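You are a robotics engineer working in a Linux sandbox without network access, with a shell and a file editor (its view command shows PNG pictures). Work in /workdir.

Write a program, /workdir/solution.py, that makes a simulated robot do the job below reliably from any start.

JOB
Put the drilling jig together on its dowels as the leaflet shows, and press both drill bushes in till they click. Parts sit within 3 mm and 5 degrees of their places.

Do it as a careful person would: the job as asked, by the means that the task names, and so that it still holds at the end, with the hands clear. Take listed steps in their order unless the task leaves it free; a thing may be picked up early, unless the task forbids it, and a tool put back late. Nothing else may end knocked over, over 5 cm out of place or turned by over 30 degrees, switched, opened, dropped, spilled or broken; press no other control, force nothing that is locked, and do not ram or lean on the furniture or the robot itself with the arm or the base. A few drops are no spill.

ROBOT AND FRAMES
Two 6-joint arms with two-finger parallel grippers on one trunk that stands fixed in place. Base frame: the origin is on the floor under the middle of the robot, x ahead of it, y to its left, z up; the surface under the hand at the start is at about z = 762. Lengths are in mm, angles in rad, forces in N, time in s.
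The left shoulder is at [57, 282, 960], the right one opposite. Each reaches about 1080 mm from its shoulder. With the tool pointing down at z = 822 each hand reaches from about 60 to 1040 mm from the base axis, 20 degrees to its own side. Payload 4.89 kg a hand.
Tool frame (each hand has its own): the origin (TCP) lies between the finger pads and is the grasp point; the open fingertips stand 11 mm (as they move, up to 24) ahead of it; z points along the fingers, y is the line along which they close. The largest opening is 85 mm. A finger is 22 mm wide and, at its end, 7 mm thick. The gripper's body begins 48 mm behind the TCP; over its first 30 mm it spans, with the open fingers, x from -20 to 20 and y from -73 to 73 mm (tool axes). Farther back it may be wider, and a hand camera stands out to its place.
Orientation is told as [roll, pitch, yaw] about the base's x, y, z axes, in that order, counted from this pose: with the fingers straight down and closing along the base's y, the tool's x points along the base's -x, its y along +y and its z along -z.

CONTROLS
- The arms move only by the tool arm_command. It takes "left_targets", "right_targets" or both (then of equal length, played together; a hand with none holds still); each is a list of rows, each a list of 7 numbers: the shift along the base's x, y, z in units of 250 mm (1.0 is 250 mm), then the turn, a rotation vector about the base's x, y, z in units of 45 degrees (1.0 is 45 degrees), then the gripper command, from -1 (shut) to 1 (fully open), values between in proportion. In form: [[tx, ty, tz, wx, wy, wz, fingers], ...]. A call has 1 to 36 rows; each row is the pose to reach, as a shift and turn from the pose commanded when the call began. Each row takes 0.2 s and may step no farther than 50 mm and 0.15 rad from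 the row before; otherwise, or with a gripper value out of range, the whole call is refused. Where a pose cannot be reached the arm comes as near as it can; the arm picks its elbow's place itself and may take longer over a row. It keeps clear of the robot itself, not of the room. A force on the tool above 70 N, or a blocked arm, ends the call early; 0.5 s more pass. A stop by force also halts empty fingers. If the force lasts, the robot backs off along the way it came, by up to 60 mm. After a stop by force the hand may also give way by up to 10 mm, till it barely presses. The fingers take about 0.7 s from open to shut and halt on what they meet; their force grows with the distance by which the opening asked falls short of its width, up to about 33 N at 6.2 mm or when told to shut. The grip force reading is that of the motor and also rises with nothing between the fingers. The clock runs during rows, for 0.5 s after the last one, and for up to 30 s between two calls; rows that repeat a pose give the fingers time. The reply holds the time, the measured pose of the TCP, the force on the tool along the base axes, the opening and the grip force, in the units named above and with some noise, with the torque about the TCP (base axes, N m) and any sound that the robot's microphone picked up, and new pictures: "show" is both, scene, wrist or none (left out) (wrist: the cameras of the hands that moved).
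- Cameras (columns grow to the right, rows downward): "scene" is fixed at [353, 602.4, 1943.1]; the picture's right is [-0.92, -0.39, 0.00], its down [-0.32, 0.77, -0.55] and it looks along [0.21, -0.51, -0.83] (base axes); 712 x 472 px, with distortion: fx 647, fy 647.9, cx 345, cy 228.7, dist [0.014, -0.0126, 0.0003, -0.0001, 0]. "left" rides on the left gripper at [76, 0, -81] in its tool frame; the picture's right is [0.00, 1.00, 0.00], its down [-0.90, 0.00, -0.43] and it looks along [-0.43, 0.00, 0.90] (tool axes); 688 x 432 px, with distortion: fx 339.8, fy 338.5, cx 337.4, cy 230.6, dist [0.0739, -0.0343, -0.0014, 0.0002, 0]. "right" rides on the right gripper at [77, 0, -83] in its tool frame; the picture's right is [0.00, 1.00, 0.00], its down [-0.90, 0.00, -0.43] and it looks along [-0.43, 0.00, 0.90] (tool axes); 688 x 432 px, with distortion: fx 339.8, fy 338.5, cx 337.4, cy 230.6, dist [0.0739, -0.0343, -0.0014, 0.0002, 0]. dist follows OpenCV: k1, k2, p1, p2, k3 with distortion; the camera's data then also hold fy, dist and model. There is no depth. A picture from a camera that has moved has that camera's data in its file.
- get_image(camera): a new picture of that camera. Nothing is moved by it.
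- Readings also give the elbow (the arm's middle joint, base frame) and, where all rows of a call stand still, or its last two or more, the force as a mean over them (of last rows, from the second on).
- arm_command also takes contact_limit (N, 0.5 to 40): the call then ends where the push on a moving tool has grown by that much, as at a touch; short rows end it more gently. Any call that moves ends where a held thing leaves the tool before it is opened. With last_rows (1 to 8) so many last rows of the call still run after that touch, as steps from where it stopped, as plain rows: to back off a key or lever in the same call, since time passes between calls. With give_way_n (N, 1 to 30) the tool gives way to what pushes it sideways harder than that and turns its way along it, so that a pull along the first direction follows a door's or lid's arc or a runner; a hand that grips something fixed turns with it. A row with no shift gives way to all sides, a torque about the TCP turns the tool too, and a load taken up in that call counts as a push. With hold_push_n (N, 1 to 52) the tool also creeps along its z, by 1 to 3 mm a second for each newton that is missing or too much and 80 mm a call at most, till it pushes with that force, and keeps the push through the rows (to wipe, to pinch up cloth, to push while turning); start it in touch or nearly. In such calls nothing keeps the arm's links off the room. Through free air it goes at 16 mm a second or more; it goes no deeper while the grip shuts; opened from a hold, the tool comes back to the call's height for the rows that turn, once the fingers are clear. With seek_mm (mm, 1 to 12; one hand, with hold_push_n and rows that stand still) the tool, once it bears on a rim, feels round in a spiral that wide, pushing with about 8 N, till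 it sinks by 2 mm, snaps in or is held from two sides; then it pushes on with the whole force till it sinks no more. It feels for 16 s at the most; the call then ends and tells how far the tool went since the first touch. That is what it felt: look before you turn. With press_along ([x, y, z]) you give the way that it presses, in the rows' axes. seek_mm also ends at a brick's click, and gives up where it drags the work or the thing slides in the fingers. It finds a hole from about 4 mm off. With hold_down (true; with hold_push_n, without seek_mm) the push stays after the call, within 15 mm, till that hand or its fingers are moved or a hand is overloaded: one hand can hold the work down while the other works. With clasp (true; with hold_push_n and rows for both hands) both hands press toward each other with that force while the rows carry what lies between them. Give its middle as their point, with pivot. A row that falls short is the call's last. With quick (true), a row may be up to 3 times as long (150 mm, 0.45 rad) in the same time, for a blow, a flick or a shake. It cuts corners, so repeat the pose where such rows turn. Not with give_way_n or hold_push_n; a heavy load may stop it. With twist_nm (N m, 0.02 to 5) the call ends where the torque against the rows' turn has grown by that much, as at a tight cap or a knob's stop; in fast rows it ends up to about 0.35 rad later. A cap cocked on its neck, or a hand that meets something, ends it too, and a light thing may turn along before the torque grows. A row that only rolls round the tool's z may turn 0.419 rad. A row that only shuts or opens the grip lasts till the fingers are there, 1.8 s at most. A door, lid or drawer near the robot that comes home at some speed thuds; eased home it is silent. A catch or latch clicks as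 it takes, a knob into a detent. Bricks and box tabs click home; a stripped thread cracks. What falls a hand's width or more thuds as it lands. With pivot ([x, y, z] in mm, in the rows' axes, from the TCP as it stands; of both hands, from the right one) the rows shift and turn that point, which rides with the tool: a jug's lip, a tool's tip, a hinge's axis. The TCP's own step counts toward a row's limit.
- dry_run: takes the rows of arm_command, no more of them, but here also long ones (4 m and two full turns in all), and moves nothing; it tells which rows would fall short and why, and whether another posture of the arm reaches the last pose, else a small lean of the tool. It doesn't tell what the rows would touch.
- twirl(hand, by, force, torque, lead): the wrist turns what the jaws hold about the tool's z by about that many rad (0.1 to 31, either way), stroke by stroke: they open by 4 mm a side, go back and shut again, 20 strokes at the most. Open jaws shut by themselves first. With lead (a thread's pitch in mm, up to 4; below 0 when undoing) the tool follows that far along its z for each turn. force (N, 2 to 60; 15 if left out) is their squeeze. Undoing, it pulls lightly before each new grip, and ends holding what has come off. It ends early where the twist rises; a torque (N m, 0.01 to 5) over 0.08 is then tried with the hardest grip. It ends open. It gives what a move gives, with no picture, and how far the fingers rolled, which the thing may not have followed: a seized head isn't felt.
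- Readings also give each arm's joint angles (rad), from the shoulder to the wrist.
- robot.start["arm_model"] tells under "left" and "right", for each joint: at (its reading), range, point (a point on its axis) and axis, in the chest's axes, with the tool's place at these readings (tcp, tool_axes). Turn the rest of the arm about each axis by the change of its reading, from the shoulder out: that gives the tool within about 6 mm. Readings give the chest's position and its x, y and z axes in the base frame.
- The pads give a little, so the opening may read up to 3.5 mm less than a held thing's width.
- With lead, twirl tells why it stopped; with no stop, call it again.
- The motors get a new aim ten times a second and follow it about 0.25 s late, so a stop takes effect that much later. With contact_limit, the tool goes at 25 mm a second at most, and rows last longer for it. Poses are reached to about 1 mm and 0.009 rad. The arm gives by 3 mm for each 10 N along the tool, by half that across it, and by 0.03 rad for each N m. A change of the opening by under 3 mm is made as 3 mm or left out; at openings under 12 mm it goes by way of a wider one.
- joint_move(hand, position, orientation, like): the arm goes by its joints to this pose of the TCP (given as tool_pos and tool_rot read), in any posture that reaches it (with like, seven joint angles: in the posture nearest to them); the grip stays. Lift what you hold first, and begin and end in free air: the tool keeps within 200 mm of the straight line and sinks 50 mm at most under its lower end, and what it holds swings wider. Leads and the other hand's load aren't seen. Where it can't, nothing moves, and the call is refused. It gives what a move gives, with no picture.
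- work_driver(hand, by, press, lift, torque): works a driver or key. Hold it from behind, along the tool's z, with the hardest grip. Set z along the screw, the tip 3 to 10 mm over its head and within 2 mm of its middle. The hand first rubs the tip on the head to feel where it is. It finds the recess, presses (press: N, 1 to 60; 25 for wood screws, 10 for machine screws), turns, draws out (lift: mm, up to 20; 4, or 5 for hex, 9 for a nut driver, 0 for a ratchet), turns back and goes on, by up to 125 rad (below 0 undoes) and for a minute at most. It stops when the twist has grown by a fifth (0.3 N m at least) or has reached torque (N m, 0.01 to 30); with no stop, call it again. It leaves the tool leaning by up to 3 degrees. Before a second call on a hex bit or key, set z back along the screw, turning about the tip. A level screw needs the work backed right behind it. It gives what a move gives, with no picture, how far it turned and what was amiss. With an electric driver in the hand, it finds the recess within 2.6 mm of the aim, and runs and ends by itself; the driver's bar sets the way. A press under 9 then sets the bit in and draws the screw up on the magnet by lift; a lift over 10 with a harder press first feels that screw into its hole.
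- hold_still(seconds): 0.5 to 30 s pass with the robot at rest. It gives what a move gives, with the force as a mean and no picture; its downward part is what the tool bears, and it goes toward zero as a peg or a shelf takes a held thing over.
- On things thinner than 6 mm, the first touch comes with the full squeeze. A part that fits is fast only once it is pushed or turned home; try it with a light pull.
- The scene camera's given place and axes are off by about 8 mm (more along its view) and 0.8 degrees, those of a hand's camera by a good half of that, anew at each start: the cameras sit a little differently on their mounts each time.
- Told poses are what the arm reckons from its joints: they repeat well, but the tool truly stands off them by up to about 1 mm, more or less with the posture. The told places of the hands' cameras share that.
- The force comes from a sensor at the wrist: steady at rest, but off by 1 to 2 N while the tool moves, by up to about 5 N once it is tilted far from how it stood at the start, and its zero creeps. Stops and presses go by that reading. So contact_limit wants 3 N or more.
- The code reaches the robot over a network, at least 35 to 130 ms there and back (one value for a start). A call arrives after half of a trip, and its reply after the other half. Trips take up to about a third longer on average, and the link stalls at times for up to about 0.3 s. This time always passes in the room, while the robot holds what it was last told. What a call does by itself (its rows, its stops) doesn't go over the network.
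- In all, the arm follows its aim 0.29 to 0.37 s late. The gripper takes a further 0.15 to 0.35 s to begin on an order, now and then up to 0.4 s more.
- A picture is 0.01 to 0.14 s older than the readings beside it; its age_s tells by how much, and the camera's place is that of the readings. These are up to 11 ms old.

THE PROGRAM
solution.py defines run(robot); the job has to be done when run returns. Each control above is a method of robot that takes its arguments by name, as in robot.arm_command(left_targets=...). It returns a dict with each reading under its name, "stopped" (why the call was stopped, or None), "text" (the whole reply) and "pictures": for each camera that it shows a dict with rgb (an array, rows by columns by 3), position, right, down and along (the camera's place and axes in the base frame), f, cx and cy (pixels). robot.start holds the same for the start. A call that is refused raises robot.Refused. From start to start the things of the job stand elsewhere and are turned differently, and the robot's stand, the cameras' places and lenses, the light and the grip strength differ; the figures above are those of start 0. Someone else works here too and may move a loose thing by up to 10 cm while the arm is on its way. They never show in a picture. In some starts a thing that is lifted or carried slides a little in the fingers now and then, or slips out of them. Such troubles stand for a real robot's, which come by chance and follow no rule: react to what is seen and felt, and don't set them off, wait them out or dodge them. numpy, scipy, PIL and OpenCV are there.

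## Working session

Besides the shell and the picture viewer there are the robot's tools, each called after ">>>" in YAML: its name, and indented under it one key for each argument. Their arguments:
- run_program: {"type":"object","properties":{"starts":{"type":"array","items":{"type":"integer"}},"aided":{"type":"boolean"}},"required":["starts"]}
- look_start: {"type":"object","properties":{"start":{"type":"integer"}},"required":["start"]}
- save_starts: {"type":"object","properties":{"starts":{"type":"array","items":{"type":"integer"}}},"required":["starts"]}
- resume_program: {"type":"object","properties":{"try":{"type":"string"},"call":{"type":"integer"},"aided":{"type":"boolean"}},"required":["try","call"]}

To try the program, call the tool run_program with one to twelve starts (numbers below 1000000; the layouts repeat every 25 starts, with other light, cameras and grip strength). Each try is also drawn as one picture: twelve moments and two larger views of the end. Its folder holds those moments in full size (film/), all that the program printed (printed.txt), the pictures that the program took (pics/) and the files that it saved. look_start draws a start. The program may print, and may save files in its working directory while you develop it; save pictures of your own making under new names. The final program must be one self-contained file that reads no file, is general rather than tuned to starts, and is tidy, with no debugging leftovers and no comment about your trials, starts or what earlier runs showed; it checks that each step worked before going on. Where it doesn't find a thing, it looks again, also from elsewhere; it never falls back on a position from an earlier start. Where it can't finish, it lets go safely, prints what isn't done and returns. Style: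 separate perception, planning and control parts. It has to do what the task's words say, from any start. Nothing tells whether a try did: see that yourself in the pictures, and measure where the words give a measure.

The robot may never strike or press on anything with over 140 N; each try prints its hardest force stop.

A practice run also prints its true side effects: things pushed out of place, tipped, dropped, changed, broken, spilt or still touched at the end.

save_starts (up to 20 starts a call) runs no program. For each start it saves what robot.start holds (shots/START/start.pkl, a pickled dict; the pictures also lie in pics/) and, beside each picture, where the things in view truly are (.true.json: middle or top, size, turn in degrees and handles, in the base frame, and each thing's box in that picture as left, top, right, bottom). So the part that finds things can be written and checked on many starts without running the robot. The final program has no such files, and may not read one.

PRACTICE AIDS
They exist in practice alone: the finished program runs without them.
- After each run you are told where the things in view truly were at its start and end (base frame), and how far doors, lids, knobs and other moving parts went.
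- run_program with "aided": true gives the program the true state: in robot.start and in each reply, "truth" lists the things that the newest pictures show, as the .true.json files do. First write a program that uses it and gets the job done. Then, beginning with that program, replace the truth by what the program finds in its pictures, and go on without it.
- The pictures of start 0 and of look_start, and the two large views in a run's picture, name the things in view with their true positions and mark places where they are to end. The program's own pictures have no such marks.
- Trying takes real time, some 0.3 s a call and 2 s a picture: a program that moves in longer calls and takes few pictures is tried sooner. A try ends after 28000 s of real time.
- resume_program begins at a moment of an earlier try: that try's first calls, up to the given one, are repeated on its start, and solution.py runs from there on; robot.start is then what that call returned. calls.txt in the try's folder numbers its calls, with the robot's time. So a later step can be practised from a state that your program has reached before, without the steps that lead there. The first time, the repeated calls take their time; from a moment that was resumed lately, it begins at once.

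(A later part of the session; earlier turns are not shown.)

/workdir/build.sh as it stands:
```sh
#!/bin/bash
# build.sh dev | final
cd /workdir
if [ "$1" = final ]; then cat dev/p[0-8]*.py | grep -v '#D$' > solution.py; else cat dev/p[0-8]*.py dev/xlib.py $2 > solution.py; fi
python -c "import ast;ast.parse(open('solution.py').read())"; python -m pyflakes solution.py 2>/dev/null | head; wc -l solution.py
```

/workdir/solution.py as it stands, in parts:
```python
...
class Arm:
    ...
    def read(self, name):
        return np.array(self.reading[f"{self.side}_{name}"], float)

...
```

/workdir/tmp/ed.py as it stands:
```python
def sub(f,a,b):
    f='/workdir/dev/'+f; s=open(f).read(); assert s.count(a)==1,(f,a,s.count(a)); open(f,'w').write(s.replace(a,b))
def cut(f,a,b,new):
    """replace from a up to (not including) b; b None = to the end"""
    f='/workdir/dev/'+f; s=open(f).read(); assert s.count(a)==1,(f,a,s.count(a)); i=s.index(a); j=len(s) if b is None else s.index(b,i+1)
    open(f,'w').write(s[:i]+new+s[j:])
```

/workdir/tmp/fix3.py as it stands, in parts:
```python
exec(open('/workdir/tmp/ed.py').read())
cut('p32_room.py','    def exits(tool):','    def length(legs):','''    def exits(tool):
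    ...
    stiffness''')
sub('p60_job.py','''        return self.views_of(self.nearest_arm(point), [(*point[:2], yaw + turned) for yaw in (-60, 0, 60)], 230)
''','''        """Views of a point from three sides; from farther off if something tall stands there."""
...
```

>>> run_program:
  starts: [500003,510012,520001,530017,540024,550010,560019,570013]

```text
start 500003: the program ran to its end; ended at 1077 s after 555 calls; force stops 0; side effects: none; picture: runs/033_start500003/film.png
truly, at the start (base frame, mm): backing pad middle [1012.0, -411.0, 780.0], turned -118.0 degrees; backing pad middle [819.0, -314.0, 784.0], turned 95.0 degrees; long dowel middle [760.0, 160.0, 804.0], turned -90.0 degrees; long dowel middle [760.0, 118.0, 804.0], turned -90.0 degrees; long dowel middle [760.0, 76.0, 804.0], turned -90.0 degrees; long dowel middle [815.0, 160.0, 804.0], turned -90.0 degrees; long dowel middle [815.0, 118.0, 804.0], turned -90.0 degrees; long dowel middle [815.0, 76.0, 804.0], turned -90.0 degrees; long fence middle [940.0, -306.0, 789.0], turned 96.0 degrees; short guide middle [957.0, 55.0, 789.0], turned -107.0 degrees; end stop middle [687.0, -35.0, 786.0], turned 131.0 degrees; bush bridge middle [713.0, -249.0, 780.0], turned 5.0 degrees; drill bush middle [653.0, -327.0, 772.0], turned -51.0 degrees; drill bush middle [774.0, -341.0, 784.0], turned 95.0 degrees; drill bit middle [950.0, 331.0, 826.0], turned -90.0 degrees; jig base middle [815.0, -120.0, 786.0], turned -90.0 degrees
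truly, at the end (base frame, mm): backing pad middle [815.0, -50.0, 800.0], turned -90.0 degrees; backing pad middle [816.0, -205.0, 800.0], turned -90.0 degrees; long dowel middle [848.0, 4.0, 812.0], turned -91.0 degrees; long dowel middle [848.0, -50.0, 812.0], turned -150.0 degrees; long dowel middle [848.0, -210.0, 812.0], turned -146.0 degrees; long dowel middle [784.0, -110.0, 812.0], turned 0.0 degrees; long dowel middle [783.0, -50.0, 812.0], turned -34.0 degrees; long dowel middle [783.0, 4.0, 812.0], turned -92.0 degrees; long fence middle [848.0, -129.0, 813.0], turned -90.0 degrees; short guide middle [783.0, -80.0, 813.0], turned -89.0 degrees; end stop middle [816.0, 5.0, 813.0], turned -180.0 degrees; bush bridge middle [816.0, -49.0, 834.0], turned -90.0 degrees; drill bush middle [816.0, -65.0, 840.0], turned 138.0 degrees; drill bush middle [816.0, -33.0, 840.0], turned 111.0 degrees
truly, parts that move: extraction switch turns from 0 (shut) to 90 (open) degrees: 0 at the start, 0 to 0 on the way, 0 at the end
Step 2: the backing pad doesn't sit in the fingers as it should.
Step 14: the drill bush isn't where it was.
The jig is put together.

start 510012: the program ran to its end; ended at 849 s after 429 calls; force stops 0; side effects: none; picture: runs/033_start510012/film.png
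truly, at the start (base frame, mm): backing pad middle [759.0, -273.0, 784.0], turned -178.0 degrees; backing pad middle [639.0, -121.0, 779.0], turned 88.0 degrees; long dowel middle [710.0, 210.0, 804.0], turned -90.0 degrees; long dowel middle [710.0, 168.0, 804.0], turned -90.0 degrees; long dowel middle [710.0, 126.0, 804.0], turned -90.0 degrees; long dowel middle [765.0, 210.0, 804.0], turned -90.0 degrees; long dowel middle [765.0, 168.0, 804.0], turned -90.0 degrees; long dowel middle [765.0, 126.0, 804.0], turned -90.0 degrees; long fence middle [915.0, -50.0, 789.0], turned -90.0 degrees; short guide middle [931.0, 202.0, 789.0], turned 15.0 degrees; end stop middle [848.0, -68.0, 789.0], turned -90.0 degrees; bush bridge middle [946.0, -357.0, 780.0], turned 83.0 degrees; drill bush middle [681.0, -37.0, 784.0], turned -155.0 degrees; drill bush middle [729.0, -331.0, 784.0], turned -135.0 degrees; jig base middle [765.0, -70.0, 786.0], turned -90.0 degrees; drilling jig board middle [800.0, -70.0, 778.0], turned -90.0 degrees
truly, at the end (base frame, mm): backing pad middle [765.0, -156.0, 800.0], turned -90.0 degrees; backing pad middle [765.0, -1.0, 800.0], turned 90.0 degrees; long dowel middle [733.0, 54.0, 812.0], turned -120.0 degrees; long dowel middle [733.0, -1.0, 812.0], turned -30.0 degrees; long dowel middle [798.0, -161.0, 812.0], turned -147.0 degrees; long dowel middle [798.0, 53.0, 812.0], turned -105.0 degrees; long dowel middle [798.0, -1.0, 812.0], turned -34.0 degrees; long dowel middle [733.0, -61.0, 812.0], turned -108.0 degrees; long fence middle [798.0, -81.0, 813.0], turned -90.0 degrees; short guide middle [733.0, -31.0, 813.0], turned -89.0 degrees; end stop middle [765.0, 53.0, 813.0], turned -180.0 degrees; bush bridge middle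 [766.0, -1.0, 834.0], turned 89.0 degrees; drill bush middle [766.0, 15.0, 840.0], turned -160.0 degrees; drill bush middle [765.0, -17.0, 840.0], turned -77.0 degrees
truly, parts that move: extraction switch turns from 0 (shut) to 90 (open) degrees: 0 at the start, 0 to 0 on the way, 0 at the end; drill power switch turns from 0 (shut) to 90 (open) degrees: 0 at the start, 0 to 0 on the way, 0 at the end
Step 3: the dowel slipped out of the fingers.
The jig is put together.

start 520001: the program ran to its end; ended at 750 s after 399 calls; force stops 0; side effects: none; picture: runs/033_start520001/film.png
truly, at the start (base frame, mm): backing pad middle [673.0, -389.0, 781.0], turned -158.0 degrees; backing pad middle [715.0, -267.0, 784.0], turned 175.0 degrees; long dowel middle [660.0, 210.0, 804.0], turned -90.0 degrees; long dowel middle [660.0, 168.0, 804.0], turned -90.0 degrees; long dowel middle [660.0, 126.0, 804.0], turned -90.0 degrees; long dowel middle [715.0, 210.0, 804.0], turned -90.0 degrees; long dowel middle [715.0, 168.0, 804.0], turned -90.0 degrees; long dowel middle [715.0, 126.0, 804.0], turned -90.0 degrees; long fence middle [865.0, -50.0, 789.0], turned -90.0 degrees; short guide middle [565.0, 83.0, 775.0], turned 86.0 degrees; end stop middle [813.0, -70.0, 789.0], turned -90.0 degrees; bush bridge middle [898.0, -367.0, 780.0], turned 179.0 degrees; drill bush middle [777.0, -389.0, 773.0], turned 28.0 degrees; drill bush middle [864.0, -213.0, 784.0], turned 163.0 degrees; jig base middle [715.0, -70.0, 786.0], turned -90.0 degrees; drilling jig board middle [750.0, -70.0, 778.0], turned -90.0 degrees
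truly, at the end (base frame, mm): backing pad middle [715.0, 0.0, 800.0], turned -90.0 degrees; backing pad middle [715.0, -155.0, 800.0], turned -90.0 degrees; long dowel middle [683.0, 54.0, 812.0], turned -105.0 degrees; long dowel middle [683.0, 0.0, 812.0], turned -31.0 degrees; long dowel middle [748.0, -160.0, 812.0], turned -149.0 degrees; long dowel middle [683.0, -60.0, 812.0], turned -120.0 degrees; long dowel middle [748.0, 54.0, 812.0], turned -45.0 degrees; long dowel middle [748.0, 0.0, 812.0], turned -33.0 degrees; long fence middle [748.0, -81.0, 813.0], turned -90.0 degrees; short guide middle [683.0, -30.0, 813.0], turned 90.0 degrees; end stop middle [716.0, 54.0, 813.0], turned 180.0 degrees; bush bridge middle [716.0, 0.0, 834.0], turned -90.0 degrees; drill bush middle [716.0, -16.0, 840.0], turned 99.0 degrees; drill bush middle [716.0, 16.0, 840.0], turned -166.0 degrees
truly, parts that move: extraction switch turns from 0 (shut) to 90 (open) degrees: 0 at the start, 0 to 0 on the way, 0 at the end; drill power switch turns from 0 (shut) to 90 (open) degrees: 0 at the start, 0 to 0 on the way, 0 at the end; bench cupboard door turns from 0 (shut) to 105 (open) degrees: 0 at the start, 0 to 0 on the way, 0 at the end
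The jig is put together.

start 530017: the program ran to its end; ended at 700 s after 362 calls; force stops 0; side effects: none; picture: runs/033_start530017/film.png
truly, at the start (base frame, mm): backing pad middle [590.0, -106.0, 781.0], turned -115.0 degrees; backing pad middle [781.0, -217.0, 784.0], turned -111.0 degrees; long dowel middle [660.0, 260.0, 804.0], turned -90.0 degrees; long dowel middle [660.0, 218.0, 804.0], turned -90.0 degrees; long dowel middle [660.0, 176.0, 804.0], turned -90.0 degrees; long dowel middle [715.0, 260.0, 804.0], turned -90.0 degrees; long dowel middle [715.0, 218.0, 804.0], turned -90.0 degrees; long dowel middle [715.0, 176.0, 804.0], turned -90.0 degrees; long fence middle [865.0, 0.0, 789.0], turned -90.0 degrees; short guide middle [811.0, 272.0, 789.0], turned -177.0 degrees; end stop middle [844.0, 192.0, 789.0], turned 84.0 degrees; bush bridge middle [898.0, -310.0, 780.0], turned -105.0 degrees; drill bush middle [591.0, -255.0, 773.0], turned -27.0 degrees; drill bush middle [883.0, -214.0, 784.0], turned 87.0 degrees; jig base middle [715.0, -20.0, 786.0], turned -90.0 degrees; drill bit middle [850.0, 431.0, 826.0], turned -90.0 degrees
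truly, at the end (base frame, mm): backing pad middle [716.0, 51.0, 800.0], turned -90.0 degrees; backing pad middle [715.0, -105.0, 800.0], turned -90.0 degrees; long dowel middle [683.0, 104.0, 812.0], turned -120.0 degrees; long dowel middle [683.0, 50.0, 812.0], turned -30.0 degrees; long dowel middle [748.0, -110.0, 812.0], turned -149.0 degrees; long dowel middle [683.0, -10.0, 812.0], turned -120.0 degrees; long dowel middle [748.0, 104.0, 812.0], turned -45.0 degrees; long dowel middle [748.0, 50.0, 812.0], turned -30.0 degrees; long fence middle [748.0, -30.0, 813.0], turned -90.0 degrees; short guide middle [683.0, 20.0, 813.0], turned 90.0 degrees; end stop middle [716.0, 104.0, 813.0], turned -180.0 degrees; bush bridge middle [715.0, 50.0, 834.0], turned -90.0 degrees; drill bush middle [715.0, 34.0, 840.0], turned 23.0 degrees; drill bush middle [715.0, 66.0, 840.0], turned 117.0 degrees
truly, parts that move: extraction switch turns from 0 (shut) to 90 (open) degrees: 0 at the start, 0 to 0 on the way, 0 at the end; drill power switch turns from 0 (shut) to 90 (open) degrees: 0 at the start, 0 to 0 on the way, 0 at the end
The jig is put together.

start 540024: the program ran to its end; ended at 682 s after 389 calls; force stops 0; side effects: none; picture: runs/033_start540024/film.png
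truly, at the start (base frame, mm): backing pad middle [770.0, -221.0, 784.0], turned 93.0 degrees; backing pad middle [828.0, -265.0, 784.0], turned -90.0 degrees; long dowel middle [710.0, 260.0, 804.0], turned -90.0 degrees; long dowel middle [710.0, 218.0, 804.0], turned -90.0 degrees; long dowel middle [710.0, 176.0, 804.0], turned -90.0 degrees; long dowel middle [765.0, 260.0, 804.0], turned -90.0 degrees; long dowel middle [765.0, 218.0, 804.0], turned -90.0 degrees; long dowel middle [765.0, 176.0, 804.0], turned -90.0 degrees; long fence middle [915.0, 0.0, 789.0], turned -90.0 degrees; short guide middle [658.0, -40.0, 789.0], turned 84.0 degrees; end stop middle [906.0, 211.0, 789.0], turned 126.0 degrees; bush bridge middle [908.0, -245.0, 780.0], turned 0.0 degrees; drill bush middle [921.0, -319.0, 784.0], turned -177.0 degrees; drill bush middle [940.0, -168.0, 784.0], turned 4.0 degrees; jig base middle [765.0, -20.0, 786.0], turned -90.0 degrees; drilling jig board middle [800.0, -20.0, 778.0], turned -90.0 degrees
truly, at the end (base frame, mm): backing pad middle [765.0, -105.0, 800.0], turned 90.0 degrees; backing pad middle [765.0, 50.0, 800.0], turned -90.0 degrees; long dowel middle [733.0, 104.0, 812.0], turned -105.0 degrees; long dowel middle [733.0, 50.0, 812.0], turned -30.0 degrees; long dowel middle [798.0, -110.0, 812.0], turned -150.0 degrees; long dowel middle [733.0, -10.0, 812.0], turned -122.0 degrees; long dowel middle [798.0, 104.0, 812.0], turned -45.0 degrees; long dowel middle [798.0, 50.0, 812.0], turned -30.0 degrees; long fence middle [798.0, -30.0, 813.0], turned -90.0 degrees; short guide middle [733.0, 21.0, 813.0], turned 91.0 degrees; end stop middle [766.0, 104.0, 813.0], turned -180.0 degrees; bush bridge middle [765.0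, 50.0, 834.0], turned -90.0 degrees; drill bush middle [765.0, 66.0, 840.0], turned -150.0 degrees; drill bush middle [765.0, 34.0, 840.0], turned 59.0 degrees
truly, parts that move: extraction switch turns from 0 (shut) to 90 (open) degrees: 0 at the start, 0 to 0 on the way, 0 at the end; drill power switch turns from 0 (shut) to 90 (open) degrees: 0 at the start, 0 to 0 on the way, 0 at the end
The jig is put together.

start 550010: the program ran to its end; ended at 921 s after 441 calls; force stops 0; side effects: none; picture: runs/033_start550010/film.png
truly, at the start (base frame, mm): backing pad middle [692.0, -59.0, 782.0], turned -163.0 degrees; backing pad middle [879.0, -125.0, 784.0], turned 122.0 degrees; long dowel middle [760.0, 360.0, 804.0], turned -90.0 degrees; long dowel middle [760.0, 318.0, 804.0], turned -90.0 degrees; long dowel middle [760.0, 276.0, 804.0], turned -90.0 degrees; long dowel middle [815.0, 360.0, 804.0], turned -90.0 degrees; long dowel middle [815.0, 318.0, 804.0], turned -90.0 degrees; long dowel middle [815.0, 276.0, 804.0], turned -90.0 degrees; long fence middle [965.0, 100.0, 789.0], turned -90.0 degrees; short guide middle [910.0, 305.0, 789.0], turned -90.0 degrees; end stop middle [970.0, 345.0, 789.0], turned -61.0 degrees; bush bridge middle [958.0, -145.0, 780.0], turned 0.0 degrees; drill bush middle [891.0, -271.0, 772.0], turned -172.0 degrees; drill bush middle [766.0, -225.0, 785.0], turned 88.0 degrees; drill bit middle [950.0, 531.0, 826.0], turned -90.0 degrees
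truly, at the end (base frame, mm): backing pad middle [816.0, 150.0, 800.0], turned 90.0 degrees; backing pad middle [815.0, -5.0, 800.0], turned 90.0 degrees; long dowel middle [847.0, -11.0, 812.0], turned -147.0 degrees; long dowel middle [848.0, 204.0, 812.0], turned -150.0 degrees; long dowel middle [783.0, 90.0, 812.0], turned -105.0 degrees; long dowel middle [848.0, 149.0, 812.0], turned -147.0 degrees; long dowel middle [783.0, 150.0, 812.0], turned -150.0 degrees; long dowel middle [783.0, 204.0, 812.0], turned -60.0 degrees; long fence middle [848.0, 69.0, 813.0], turned -90.0 degrees; short guide middle [783.0, 119.0, 813.0], turned 91.0 degrees; end stop middle [816.0, 203.0, 813.0], turned 180.0 degrees; bush bridge middle [815.0, 150.0, 834.0], turned -90.0 degrees; drill bush middle [815.0, 134.0, 840.0], turned 171.0 degrees; drill bush middle [815.0, 166.0, 840.0], turned 117.0 degrees
truly, parts that move: extraction switch turns from 0 (shut) to 90 (open) degrees: 0 at the start, 0 to 0 on the way, 0 at the end; drill power switch turns from 0 (shut) to 90 (open) degrees: 0 at the start, 0 to 0 on the way, 0 at the end
Step 2: the backing pad slipped out of the fingers.
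Step 14: the drill bush isn't where it was.
Step 14: the drill bush isn't where it was.
The jig is put together.

start 560019: the program ran to its end; ended at 805 s after 416 calls; force stops 0; side effects: none; picture: runs/033_start560019/film.png
truly, at the start (base frame, mm): backing pad middle [903.0, -207.0, 784.0], turned -173.0 degrees; backing pad middle [886.0, -295.0, 784.0], turned -67.0 degrees; long dowel middle [760.0, 260.0, 804.0], turned -90.0 degrees; long dowel middle [760.0, 218.0, 804.0], turned -90.0 degrees; long dowel middle [760.0, 176.0, 804.0], turned -90.0 degrees; long dowel middle [815.0, 260.0, 804.0], turned -90.0 degrees; long dowel middle [815.0, 218.0, 804.0], turned -90.0 degrees; long dowel middle [815.0, 176.0, 804.0], turned -90.0 degrees; long fence middle [665.0, 115.0, 775.0], turned -88.0 degrees; short guide middle [930.0, 210.0, 789.0], turned -149.0 degrees; end stop middle [955.0, 97.0, 789.0], turned 138.0 degrees; bush bridge middle [993.0, -335.0, 779.0], turned -160.0 degrees; drill bush middle [921.0, -140.0, 784.0], turned -18.0 degrees; drill bush middle [961.0, -255.0, 784.0], turned -69.0 degrees; jig base middle [815.0, -20.0, 786.0], turned -90.0 degrees; drill bit middle [950.0, 431.0, 826.0], turned -90.0 degrees
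truly, at the end (base frame, mm): backing pad middle [815.0, 49.0, 800.0], turned -90.0 degrees; backing pad middle [815.0, -106.0, 800.0], turned -90.0 degrees; long dowel middle [848.0, 103.0, 812.0], turned -90.0 degrees; long dowel middle [848.0, 49.0, 812.0], turned -30.0 degrees; long dowel middle [848.0, -111.0, 812.0], turned -135.0 degrees; long dowel middle [783.0, 49.0, 812.0], turned -90.0 degrees; long dowel middle [783.0, -11.0, 812.0], turned -45.0 degrees; long dowel middle [783.0, 103.0, 812.0], turned -92.0 degrees; long fence middle [848.0, -31.0, 813.0], turned -90.0 degrees; short guide middle [783.0, 19.0, 813.0], turned 90.0 degrees; end stop middle [815.0, 103.0, 813.0], turned -179.0 degrees; bush bridge middle [815.0, 49.0, 834.0], turned -90.0 degrees; drill bush middle [815.0, 65.0, 840.0], turned -5.0 degrees; drill bush middle [815.0, 33.0, 840.0], turned 4.0 degrees
truly, parts that move: extraction switch turns from 0 (shut) to 90 (open) degrees: 0 at the start, 0 to 0 on the way, 0 at the end
The jig is put together.

start 570013: the program ran to its end; ended at 728 s after 406 calls; force stops 0; side effects: none; picture: runs/033_start570013/film.png
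truly, at the start (base frame, mm): backing pad middle [737.0, -257.0, 781.0], turned -166.0 degrees; backing pad middle [949.0, -392.0, 781.0], turned 145.0 degrees; long dowel middle [810.0, 210.0, 804.0], turned -90.0 degrees; long dowel middle [810.0, 168.0, 804.0], turned -90.0 degrees; long dowel middle [810.0, 126.0, 804.0], turned -90.0 degrees; long dowel middle [865.0, 210.0, 804.0], turned -90.0 degrees; long dowel middle [865.0, 168.0, 804.0], turned -90.0 degrees; long dowel middle [865.0, 126.0, 804.0], turned -90.0 degrees; long fence middle [1015.0, -50.0, 789.0], turned -90.0 degrees; short guide middle [986.0, 197.0, 789.0], turned 17.0 degrees; end stop middle [736.0, -105.0, 786.0], turned 47.0 degrees; bush bridge middle [1060.0, -351.0, 778.0], turned 111.0 degrees; drill bush middle [848.0, -253.0, 784.0], turned -88.0 degrees; drill bush middle [940.0, -296.0, 784.0], turned 166.0 degrees
truly, at the end (base frame, mm): backing pad middle [866.0, -155.0, 800.0], turned -90.0 degrees; backing pad middle [866.0, 0.0, 800.0], turned 90.0 degrees; long dowel middle [898.0, 0.0, 812.0], turned -43.0 degrees; long dowel middle [898.0, 53.0, 812.0], turned -90.0 degrees; long dowel middle [898.0, -160.0, 812.0], turned -122.0 degrees; long dowel middle [833.0, -60.0, 812.0], turned -90.0 degrees; long dowel middle [833.0, -1.0, 812.0], turned -31.0 degrees; long dowel middle [833.0, 53.0, 812.0], turned -90.0 degrees; long fence middle [898.0, -80.0, 813.0], turned -90.0 degrees; short guide middle [833.0, -30.0, 813.0], turned -90.0 degrees; end stop middle [866.0, 53.0, 813.0], turned 0.0 degrees; bush bridge middle [865.0, -1.0, 834.0], turned 90.0 degrees; drill bush middle [865.0, 15.0, 840.0], turned -57.0 degrees; drill bush middle [865.0, -17.0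, 840.0], turned -133.0 degrees
truly, parts that move: extraction switch turns from 0 (shut) to 90 (open) degrees: 0 at the start, 0 to 0 on the way, 0 at the end
The jig is put together.
```

```bash
cd /workdir; python tmp/margins.py 033 2>&1 | cut -c1-200 | tail -30; for s in 500003 550010; do echo == $s; grep -n -A200 "STEP 13 try 0" runs/033_start$s/log.txt | grep -E "STEP|take|spot|stock|wedged|TROUBLE|set at|held|drag" | cut -c1-210; done
```

```text
final    stop    n   8 med 0.91 low 0.85 0.88 0.88 0.89 start560019 high 0.92 0.92 0.93 start520001
held     bridge  n   8 med 0.74 low 0.72 0.73 0.73 0.74 start530017 high 0.89 0.92 0.93 start570013
held     bush    n  16 med 0.78 low 0.68 0.73 0.73 0.75 start550010 high 0.82 0.82 0.85 start560019
held     dowel   n  48 med 0.94 low 0.80 0.81 0.86 0.86 start540024 high 0.97 0.98 0.98 start570013
held     fence   n  11 med 0.72 low 0.67 0.68 0.69 0.69 start570013 high 0.78 0.78 0.84 start560019
held     guide   n   9 med 0.91 low 0.83 0.83 0.90 0.90 start520001 high 0.92 0.92 0.97 start500003
held     pad     n  17 med 0.87 low 0.26 0.73 0.80 0.82 start500003 high 0.93 0.95 0.96 start510012
held     stop    n   8 med 0.91 low 0.87 0.89 0.90 0.90 start570013 high 0.91 0.93 0.93 start540024
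jig      -       n 241 med 0.86 low 0.64 0.65 0.66 0.68 start530017 high 0.98 0.98 0.99 start500003
left     bridge  n   8 med 0.00 low -0.40 -0.30 -0.10 -0.10 start510012 high 0.10 0.30 0.40 start570013
left     bush    n  16 med 0.20 low -0.10 0.00 0.00 0.10 start540024 high 0.50 0.70 0.80 start570013
left     dowel   n  48 med 0.00 low -0.40 -0.40 -0.30 -0.30 start530017 high 0.40 0.40 0.40 start570013
left     fence   n   8 med 0.20 low -0.20 -0.10 -0.10 0.10 start510012 high 0.20 0.20 0.20 start550010
left     guide   n   8 med 0.20 low -0.20 -0.10 0.10 0.10 start530017 high 0.20 0.20 0.40 start550010
left     pad     n  16 med -0.20 low -0.50 -0.30 -0.30 -0.30 start530017 high 0.20 0.30 0.70 start570013
left     stop    n   8 med 0.10 low -0.30 -0.30 -0.10 -0.00 start510012 high 0.10 0.10 0.20 start520001
spot     bridge  n  10 med 0.90 low 0.83 0.84 0.87 0.90 start560019 high 0.93 0.94 0.96 start540024
spot     bush    n  19 med 0.70 low 0.59 0.60 0.61 0.64 start550010 high 0.79 0.80 0.81 start530017
spot     dowel   n  49 med 0.58 low 0.48 0.49 0.50 0.51 start540024 high 0.68 0.69 0.71 start560019
spot     fence   n   8 med 0.92 low 0.80 0.88 0.91 0.91 start560019 high 0.93 0.93 0.94 start520001
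spot     guide   n   8 med 0.92 low 0.80 0.87 0.91 0.91 start520001 high 0.92 0.93 0.94 start550010
spot     pad     n  18 med 0.79 low 0.54 0.59 0.66 0.67 start500003 high 0.88 0.89 0.89 start540024
spot     stop    n   9 med 0.89 low 0.75 0.77 0.86 0.89 start500003 high 0.91 0.92 0.92 start530017
take     bridge  n   8 med 0.90 low 0.82 0.87 0.89 0.90 start560019 high 0.90 0.90 0.92 start550010
take     bush    n  23 med 0.64 low 0.00 0.16 0.27 0.43 start550010 high 0.69 0.71 0.71 start510012
take     dowel   n  49 med 0.56 low 0.44 0.45 0.46 0.46 start540024 high 0.67 0.70 0.74 start570013
take     fence   n   9 med 0.86 low 0.75 0.84 0.85 0.86 start560019 high 0.87 0.89 0.90 start540024
take     guide   n   9 med 0.89 low 0.82 0.84 0.86 0.89 start520001 high 0.89 0.89 0.91 start500003
take     pad     n  18 med 0.83 low 0.46 0.61 0.64 0.69 start500003 high 0.84 0.85 0.85 start530017
take     stop    n   8 med 0.89 low 0.86 0.88 0.88 0.88 start570013 high 0.90 0.90 0.90 start540024
== 500003
247:STEP 13 try 0 t 882 call 470
248-  take drill bush right lean 59 skew 0 w 22 cost 8.7 sup 0.61 merit 0.44 [ 1.2 -0.0 -0.1 -0.0 -0.1 -0.2] at [-161.0 -207.0  -26.0] 
250-   held sup 0.62 n 152 [-0.2  0.0 -0.8  0.3]   home False lean 30
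251-   set at [-239.4 -280.1  -24.7] [-0.0 -1.0 -0.0] [-0.9  0.8  0.4] 
252-STEP 13 try 1 t 919 call 483
253-  take drill bush right lean 60 skew 0 w 22 cost 4.1 sup 0.16 merit 0.13 [ 0.1 -0.2  0.8  0.4  0.0  0.0] at [-239.0 -280.0  -25.0] 
254-TROUBLE the drill bush isn't where it was
255-STEP 13 try 2 t 926 call 485
257-  wedged 0.54 [-236.0 -278.0  -26.0] 0.53 [-236.0 -278.0  -26.0] [-0.0 -1.0  0.0]
258-  wedged 0.61 [-236.0 -279.0  -26.0] 0.6 [-236.0 -279.0  -26.0] [-0.0 -1.0  0.1]
259-  spot drill bush 0.61 [-236.0 -279.0  -26.0] [-0.0 -1.0  0.1]
260-  take drill bush right lean 42 skew 0 w 22 cost 4.5 sup 0.43 merit 0.37 [ 0.0  0.2 -0.2  0.3 -0.1 -0.0] at [-236.0 -279.0  -26.0] 
262-   held sup 0.64 n 122 [-0.1 -0.0 -0.3  0.2]   home False lean 45
263-   set at [-240.2 -280.0  -24.3] [-0.0 -0.0  1.0] [-0.8  0.3 -1.1] 
264-STEP 13 try 3 t 1020 call 522
265-  take drill bush right lean 0 skew 0 w 22 cost 0.7 sup 0.69 merit 0.72 [-1.1  1.1 -0.1 -0.0 -0.0 -0.0] at [-240.0 -280.0  -25.0] 
267-   held sup 0.78 n 120 [-0.2  0.0  0.0  0.7]   home True lean 0
== 550010
176:STEP 13 try 0 t 721 call 362
177-  take drill bush right lean 60 skew 0 w 22 cost 9.0 sup 0.00 merit 0.02 [ 0.0  0.0  0.0 -0.0 -0.0 -0.0] at [  75.0 -350.0  -26.0] 
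178-TROUBLE the drill bush isn't where it was
179-STEP 13 try 1 t 742 call 365
181-  spot drill bush 0.67 [   2.0 -358.0  -26.0] [-0.0 -0.0 -1.0]
182-  take drill bush right lean 60 skew 0 w 22 cost 8.6 sup 0.61 merit 0.56 [ 0.8  0.0  0.0 -0.0 -0.1  0.1] at [   2.0 -358.0  -26.0] 
184-   held sup 0.55 n 152 [ 0.4 -0.1 -0.1 -0.4]   home False lean 30
185-   set at [-239.6  140.1  -24.6] [0.5 0.9 0.0] [ 0.3 -1.1  0.7] 
186-STEP 13 try 2 t 797 call 384
187-  take drill bush left lean 59 skew 0 w 22 cost 4.1 sup 0.27 merit 0.20 [-0.0 -0.0 -0.4 -7.1 -0.0  0.1] at [-240.0  140.0  -25.0] 
188-TROUBLE the drill bush isn't where it was
189-STEP 13 try 3 t 807 call 387
191-  wedged 0.59 [-243.0  141.0  -26.0] 0.57 [-243.0  141.0  -26.0] [ 0.5  0.9 -0.0]
192-  spot drill bush 0.59 [-243.0  141.0  -26.0] [ 0.5  0.9 -0.0]
193-  take drill bush left lean 47 skew 0 w 22 cost 4.6 sup 0.52 merit 0.51 [ 0.0  0.4 -0.1  0.7  0.0  0.0] at [-243.0  141.0  -26.0] 
195-   held sup 0.83 n 120 [-0.1  0.0  0.0 -1.6]   home False lean 45
196-   set at [ 99.8 239.9 -12.9] [-0.0  0.0  1.0] [-0.9 -0.9  0.2] 
197-STEP 13 try 4 t 860 call 406
198-  take drill bush left lean 2 skew 0 w 22 cost 0.6 sup 0.67 merit 0.73 [-0.8  1.2  0.0 -0.0 -0.0 -0.0] at [100.0 240.0 -13.0] 
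200-   held sup 0.78 n 128 [-0.2  0.1  0.1  0.5]   home True lean 0
```

```bash
cd /workdir; ./build.sh final; diff tmp/final_v1.py solution.py; awk 'length>120' solution.py; grep -n "log(\|keep(\|#D\|pickle\|open(" solution.py; sed -n 1,60p solution.py
```

```text
2342 solution.py
287c287
< ROUND_BOARD = [Block(pose((277, 0, 97), turn(Y * rad(15))), np.array([40, 212, 150])),
---
> ROUND_BOARD = [Block(pose((281, 0, 97), turn(Y * rad(15))), np.array([40, 212, 150])),
941c941
< def likely_spots(views, kind, terrain, known_edges, middle, reach):
---
> def likely_spots(views, kind, terrain, known_edges, middle, reach, margin):
947c947
<     spots = spots[np.min([block.distance(spots + 7 * Z) for block in ROUND_BOARD], axis=0) > 10]
---
>     spots = spots[np.min([block.distance(spots + 7 * Z) for block in ROUND_BOARD], axis=0) > margin]
960c960
<         edged = widened(strange, 6 if kind.round else 20)[index] > 63
---
>         edged = widened(strange, {DOWEL: 6, BUSH: 10}.get(kind, 20))[index] > 63
963c963
<     return spots[yes > np.maximum(0.6 * count, 0.5)]
---
>     return spots[yes > np.maximum(0.5 * count, 0.5)]
1028c1028
< def promising_places(views, bench, part, middle, reach):
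---
> def promising_places(views, bench, part, middle, reach, margin):
1031c1031
<     spots = likely_spots(views, kind, terrain, bench.edge_points(part), middle, reach)
---
>     spots = likely_spots(views, kind, terrain, bench.edge_points(part), middle, reach, margin)
1062,1063c1062,1063
< def find_resting(views, bench, part, middle, reach):
<     """Sightings of the part as it lies on or leans against things within reach of a point."""
---
> def find_resting(views, bench, part, middle, reach, margin):
>     """Sightings of the part within reach of a point, and no nearer than a margin to what stands round the board."""
1065c1065,1082
<     return [sighting(views, part.kind, place, others) for place in promising_places(views, bench, part, middle, reach)]
---
>     return [sighting(views, part.kind, place, others)
>             for place in promising_places(views, bench, part, middle, reach, margin)]
> 
> 
> def find_wedged(views, bench, part, middle):
>     """The best sighting of a round part near a point, at whatever slant it may be caught between things."""
>     kind, terrain, others = part.kind, bench.terrain(part), bench.blocks(part)
>     shifts = np.array(list(itertools.product(np.arange(-4.5, 5, 1.5), np.arange(-4.5, 5, 1.5), [0])))
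>     ranked = []
>     for tilt in np.arange(1, 8) * np.pi / 8:
>         for yaw in np.linspace(0, 2 * np.pi, int(16 * np.sin(tilt)), endpoint=False):
>             places = shifted(np.repeat([pose(middle, turn(Z * yaw) @ turn(Y * tilt))], len(shifts), 0), shifts)
>             places = shifted(places, -terrain.room(places, kind.skin, 0)[:, None] * Z)
>             score = share(edge_votes, views, kind, places, 25) * share(colour_votes, views, kind, places, 2)
>             ranked.append((score.max(), places[score.argmax()]))
>     ranked.sort(key=lambda scored: -scored[0])
>     best = max((sighting(views, kind, place, others) for _, place in ranked[:30]), key=lambda seen: seen.merit)
>     return sighting(views, kind, best.place, others)
1355a1373
> PINCH_COST = 8.0  # of a grasp with the very ends of the pads: the last resort for a small part that lies in a corner
1376c1394
<     if (area < 100 or (skin[np.abs(skin[:, 0]) < 24, 2] < tip - 52).any()
---
>     if (area < (30 if kind.round else 100) or (skin[np.abs(skin[:, 0]) < 24, 2] < tip - 52).any()
1379c1397
<     return 70 / min(area, 380) + (np.linalg.norm(patch.mean(0) - middle) / 32) ** 2
---
>     return 70 / min(area, 380) + (np.linalg.norm(patch.mean(0) - middle) / 32) ** 2 + PINCH_COST * (area < 100)
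1396c1414
<     return Grasps(*map(np.array, zip(*(grasp for grasp in found if grasp[2] < 8))))
---
>     return Grasps(*map(np.array, zip(*(grasp for grasp in found if grasp[2] < 8 + PINCH_COST * kind.round))))
2166a2185,2197
>     def loose_sightings(self, views, part, middle, reach):
>         """Sightings of a part outside the racks. One that has fallen may lie in any corner, a bush at any slant."""
>         if not self.first_views:
>             return find_resting(views, self.bench, part, middle, reach, 13)
>         found = [seen for seen in find_resting(views, self.bench, part, middle, reach, 3)
>                  if seen.merit > 0.2 and not self.is_clutter(part.kind, seen)]
>         best = max(found, key=lambda seen: seen.merit, default=None)
>         if part.kind is BUSH and best and best.merit < 0.62:
>             wedged = find_wedged(views, self.bench, part, best.place[:3, 3])
>             if wedged.merit > max(best.merit + 0.06, 0.48) and not self.is_clutter(BUSH, wedged):
>                 found.append(wedged)
>         return found
> 
2173,2174c2204,2205
<             found += [(seen.merit, seen) for seen in find_resting(views, self.bench, parts[0], middle, reach)
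<                       if seen.merit > least and not self.is_clutter(kind, seen)]
---
>             found += [(seen.merit, seen) for seen in self.loose_sightings(views, parts[0], middle, reach)
>                       if seen.merit > least]
378:    colour: tuple = ()    # log(red / green) and log(blue / green), less those of the board
643:        levels = np.log(cv2.blur(self.rgb, (3, 3)) + 4)
"""Puts the drilling jig together: pads, dowels, fence, guide, end stop, bridge and bushes.

Lengths are in mm, angles in rad, forces in N. Poses are 4 x 4 matrices.
"""
import copy
import functools
import itertools
from dataclasses import dataclass

import cv2
import numpy as np
from scipy.optimize import least_squares
from scipy.spatial.transform import Rotation

# ======================================================================================
# Geometry
# ======================================================================================

X, Y, Z = np.eye(3)
DOWN = np.diag([-1.0, 1.0, -1.0])  # the tool's axes at roll = pitch = yaw = 0
rad = np.radians


def batches(items, size):
    return [items[first:first + size] for first in range(0, len(items), size)]


def unit(v):
    return v / (np.linalg.norm(v, axis=-1, keepdims=True) + 1e-12)


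def turn(vector):
    """The rotation matrix of a rotation vector."""
    return cv2.Rodrigues(np.asarray(vector, float))[0]


def turn_of(matrix):
    """The rotation vector of a rotation matrix."""
    return Rotation.from_matrix(matrix).as_rotvec()


def pose(position=(0, 0, 0), rotation=None):
    result = np.eye(4)
    result[:3, 3] = position
    if rotation is not None:
        result[:3, :3] = rotation
    return result


def inverse(a):
    return pose(-a[:3, :3].T @ a[:3, 3], a[:3, :3].T)


def carry(a, points):
    """Points of a frame, told in the frame that its pose is given in."""
    return np.asarray(points, float) @ a[:3, :3].T + a[:3, 3]


def carry_all(poses, points):
    """The same for many poses at once."""
```

```bash
cd /workdir; cat > tmp/e.py <<'E'
exec(open('/workdir/tmp/ed.py').read())
sub('p60_job.py','middle, reach, 13)','middle, reach, margin=13)')
sub('p60_job.py','middle, reach, 3)','middle, reach, margin=3)')
E
python tmp/e.py; ./build.sh final; awk 'length>120' solution.py; cp solution.py tmp/final_v2.py; rm -rf dev_bak7; cp -r dev dev_bak7; md5sum solution.py
```

```text
2342 solution.py
373f4265bd7b29c6b96c9cfce373af4e  solution.py
```

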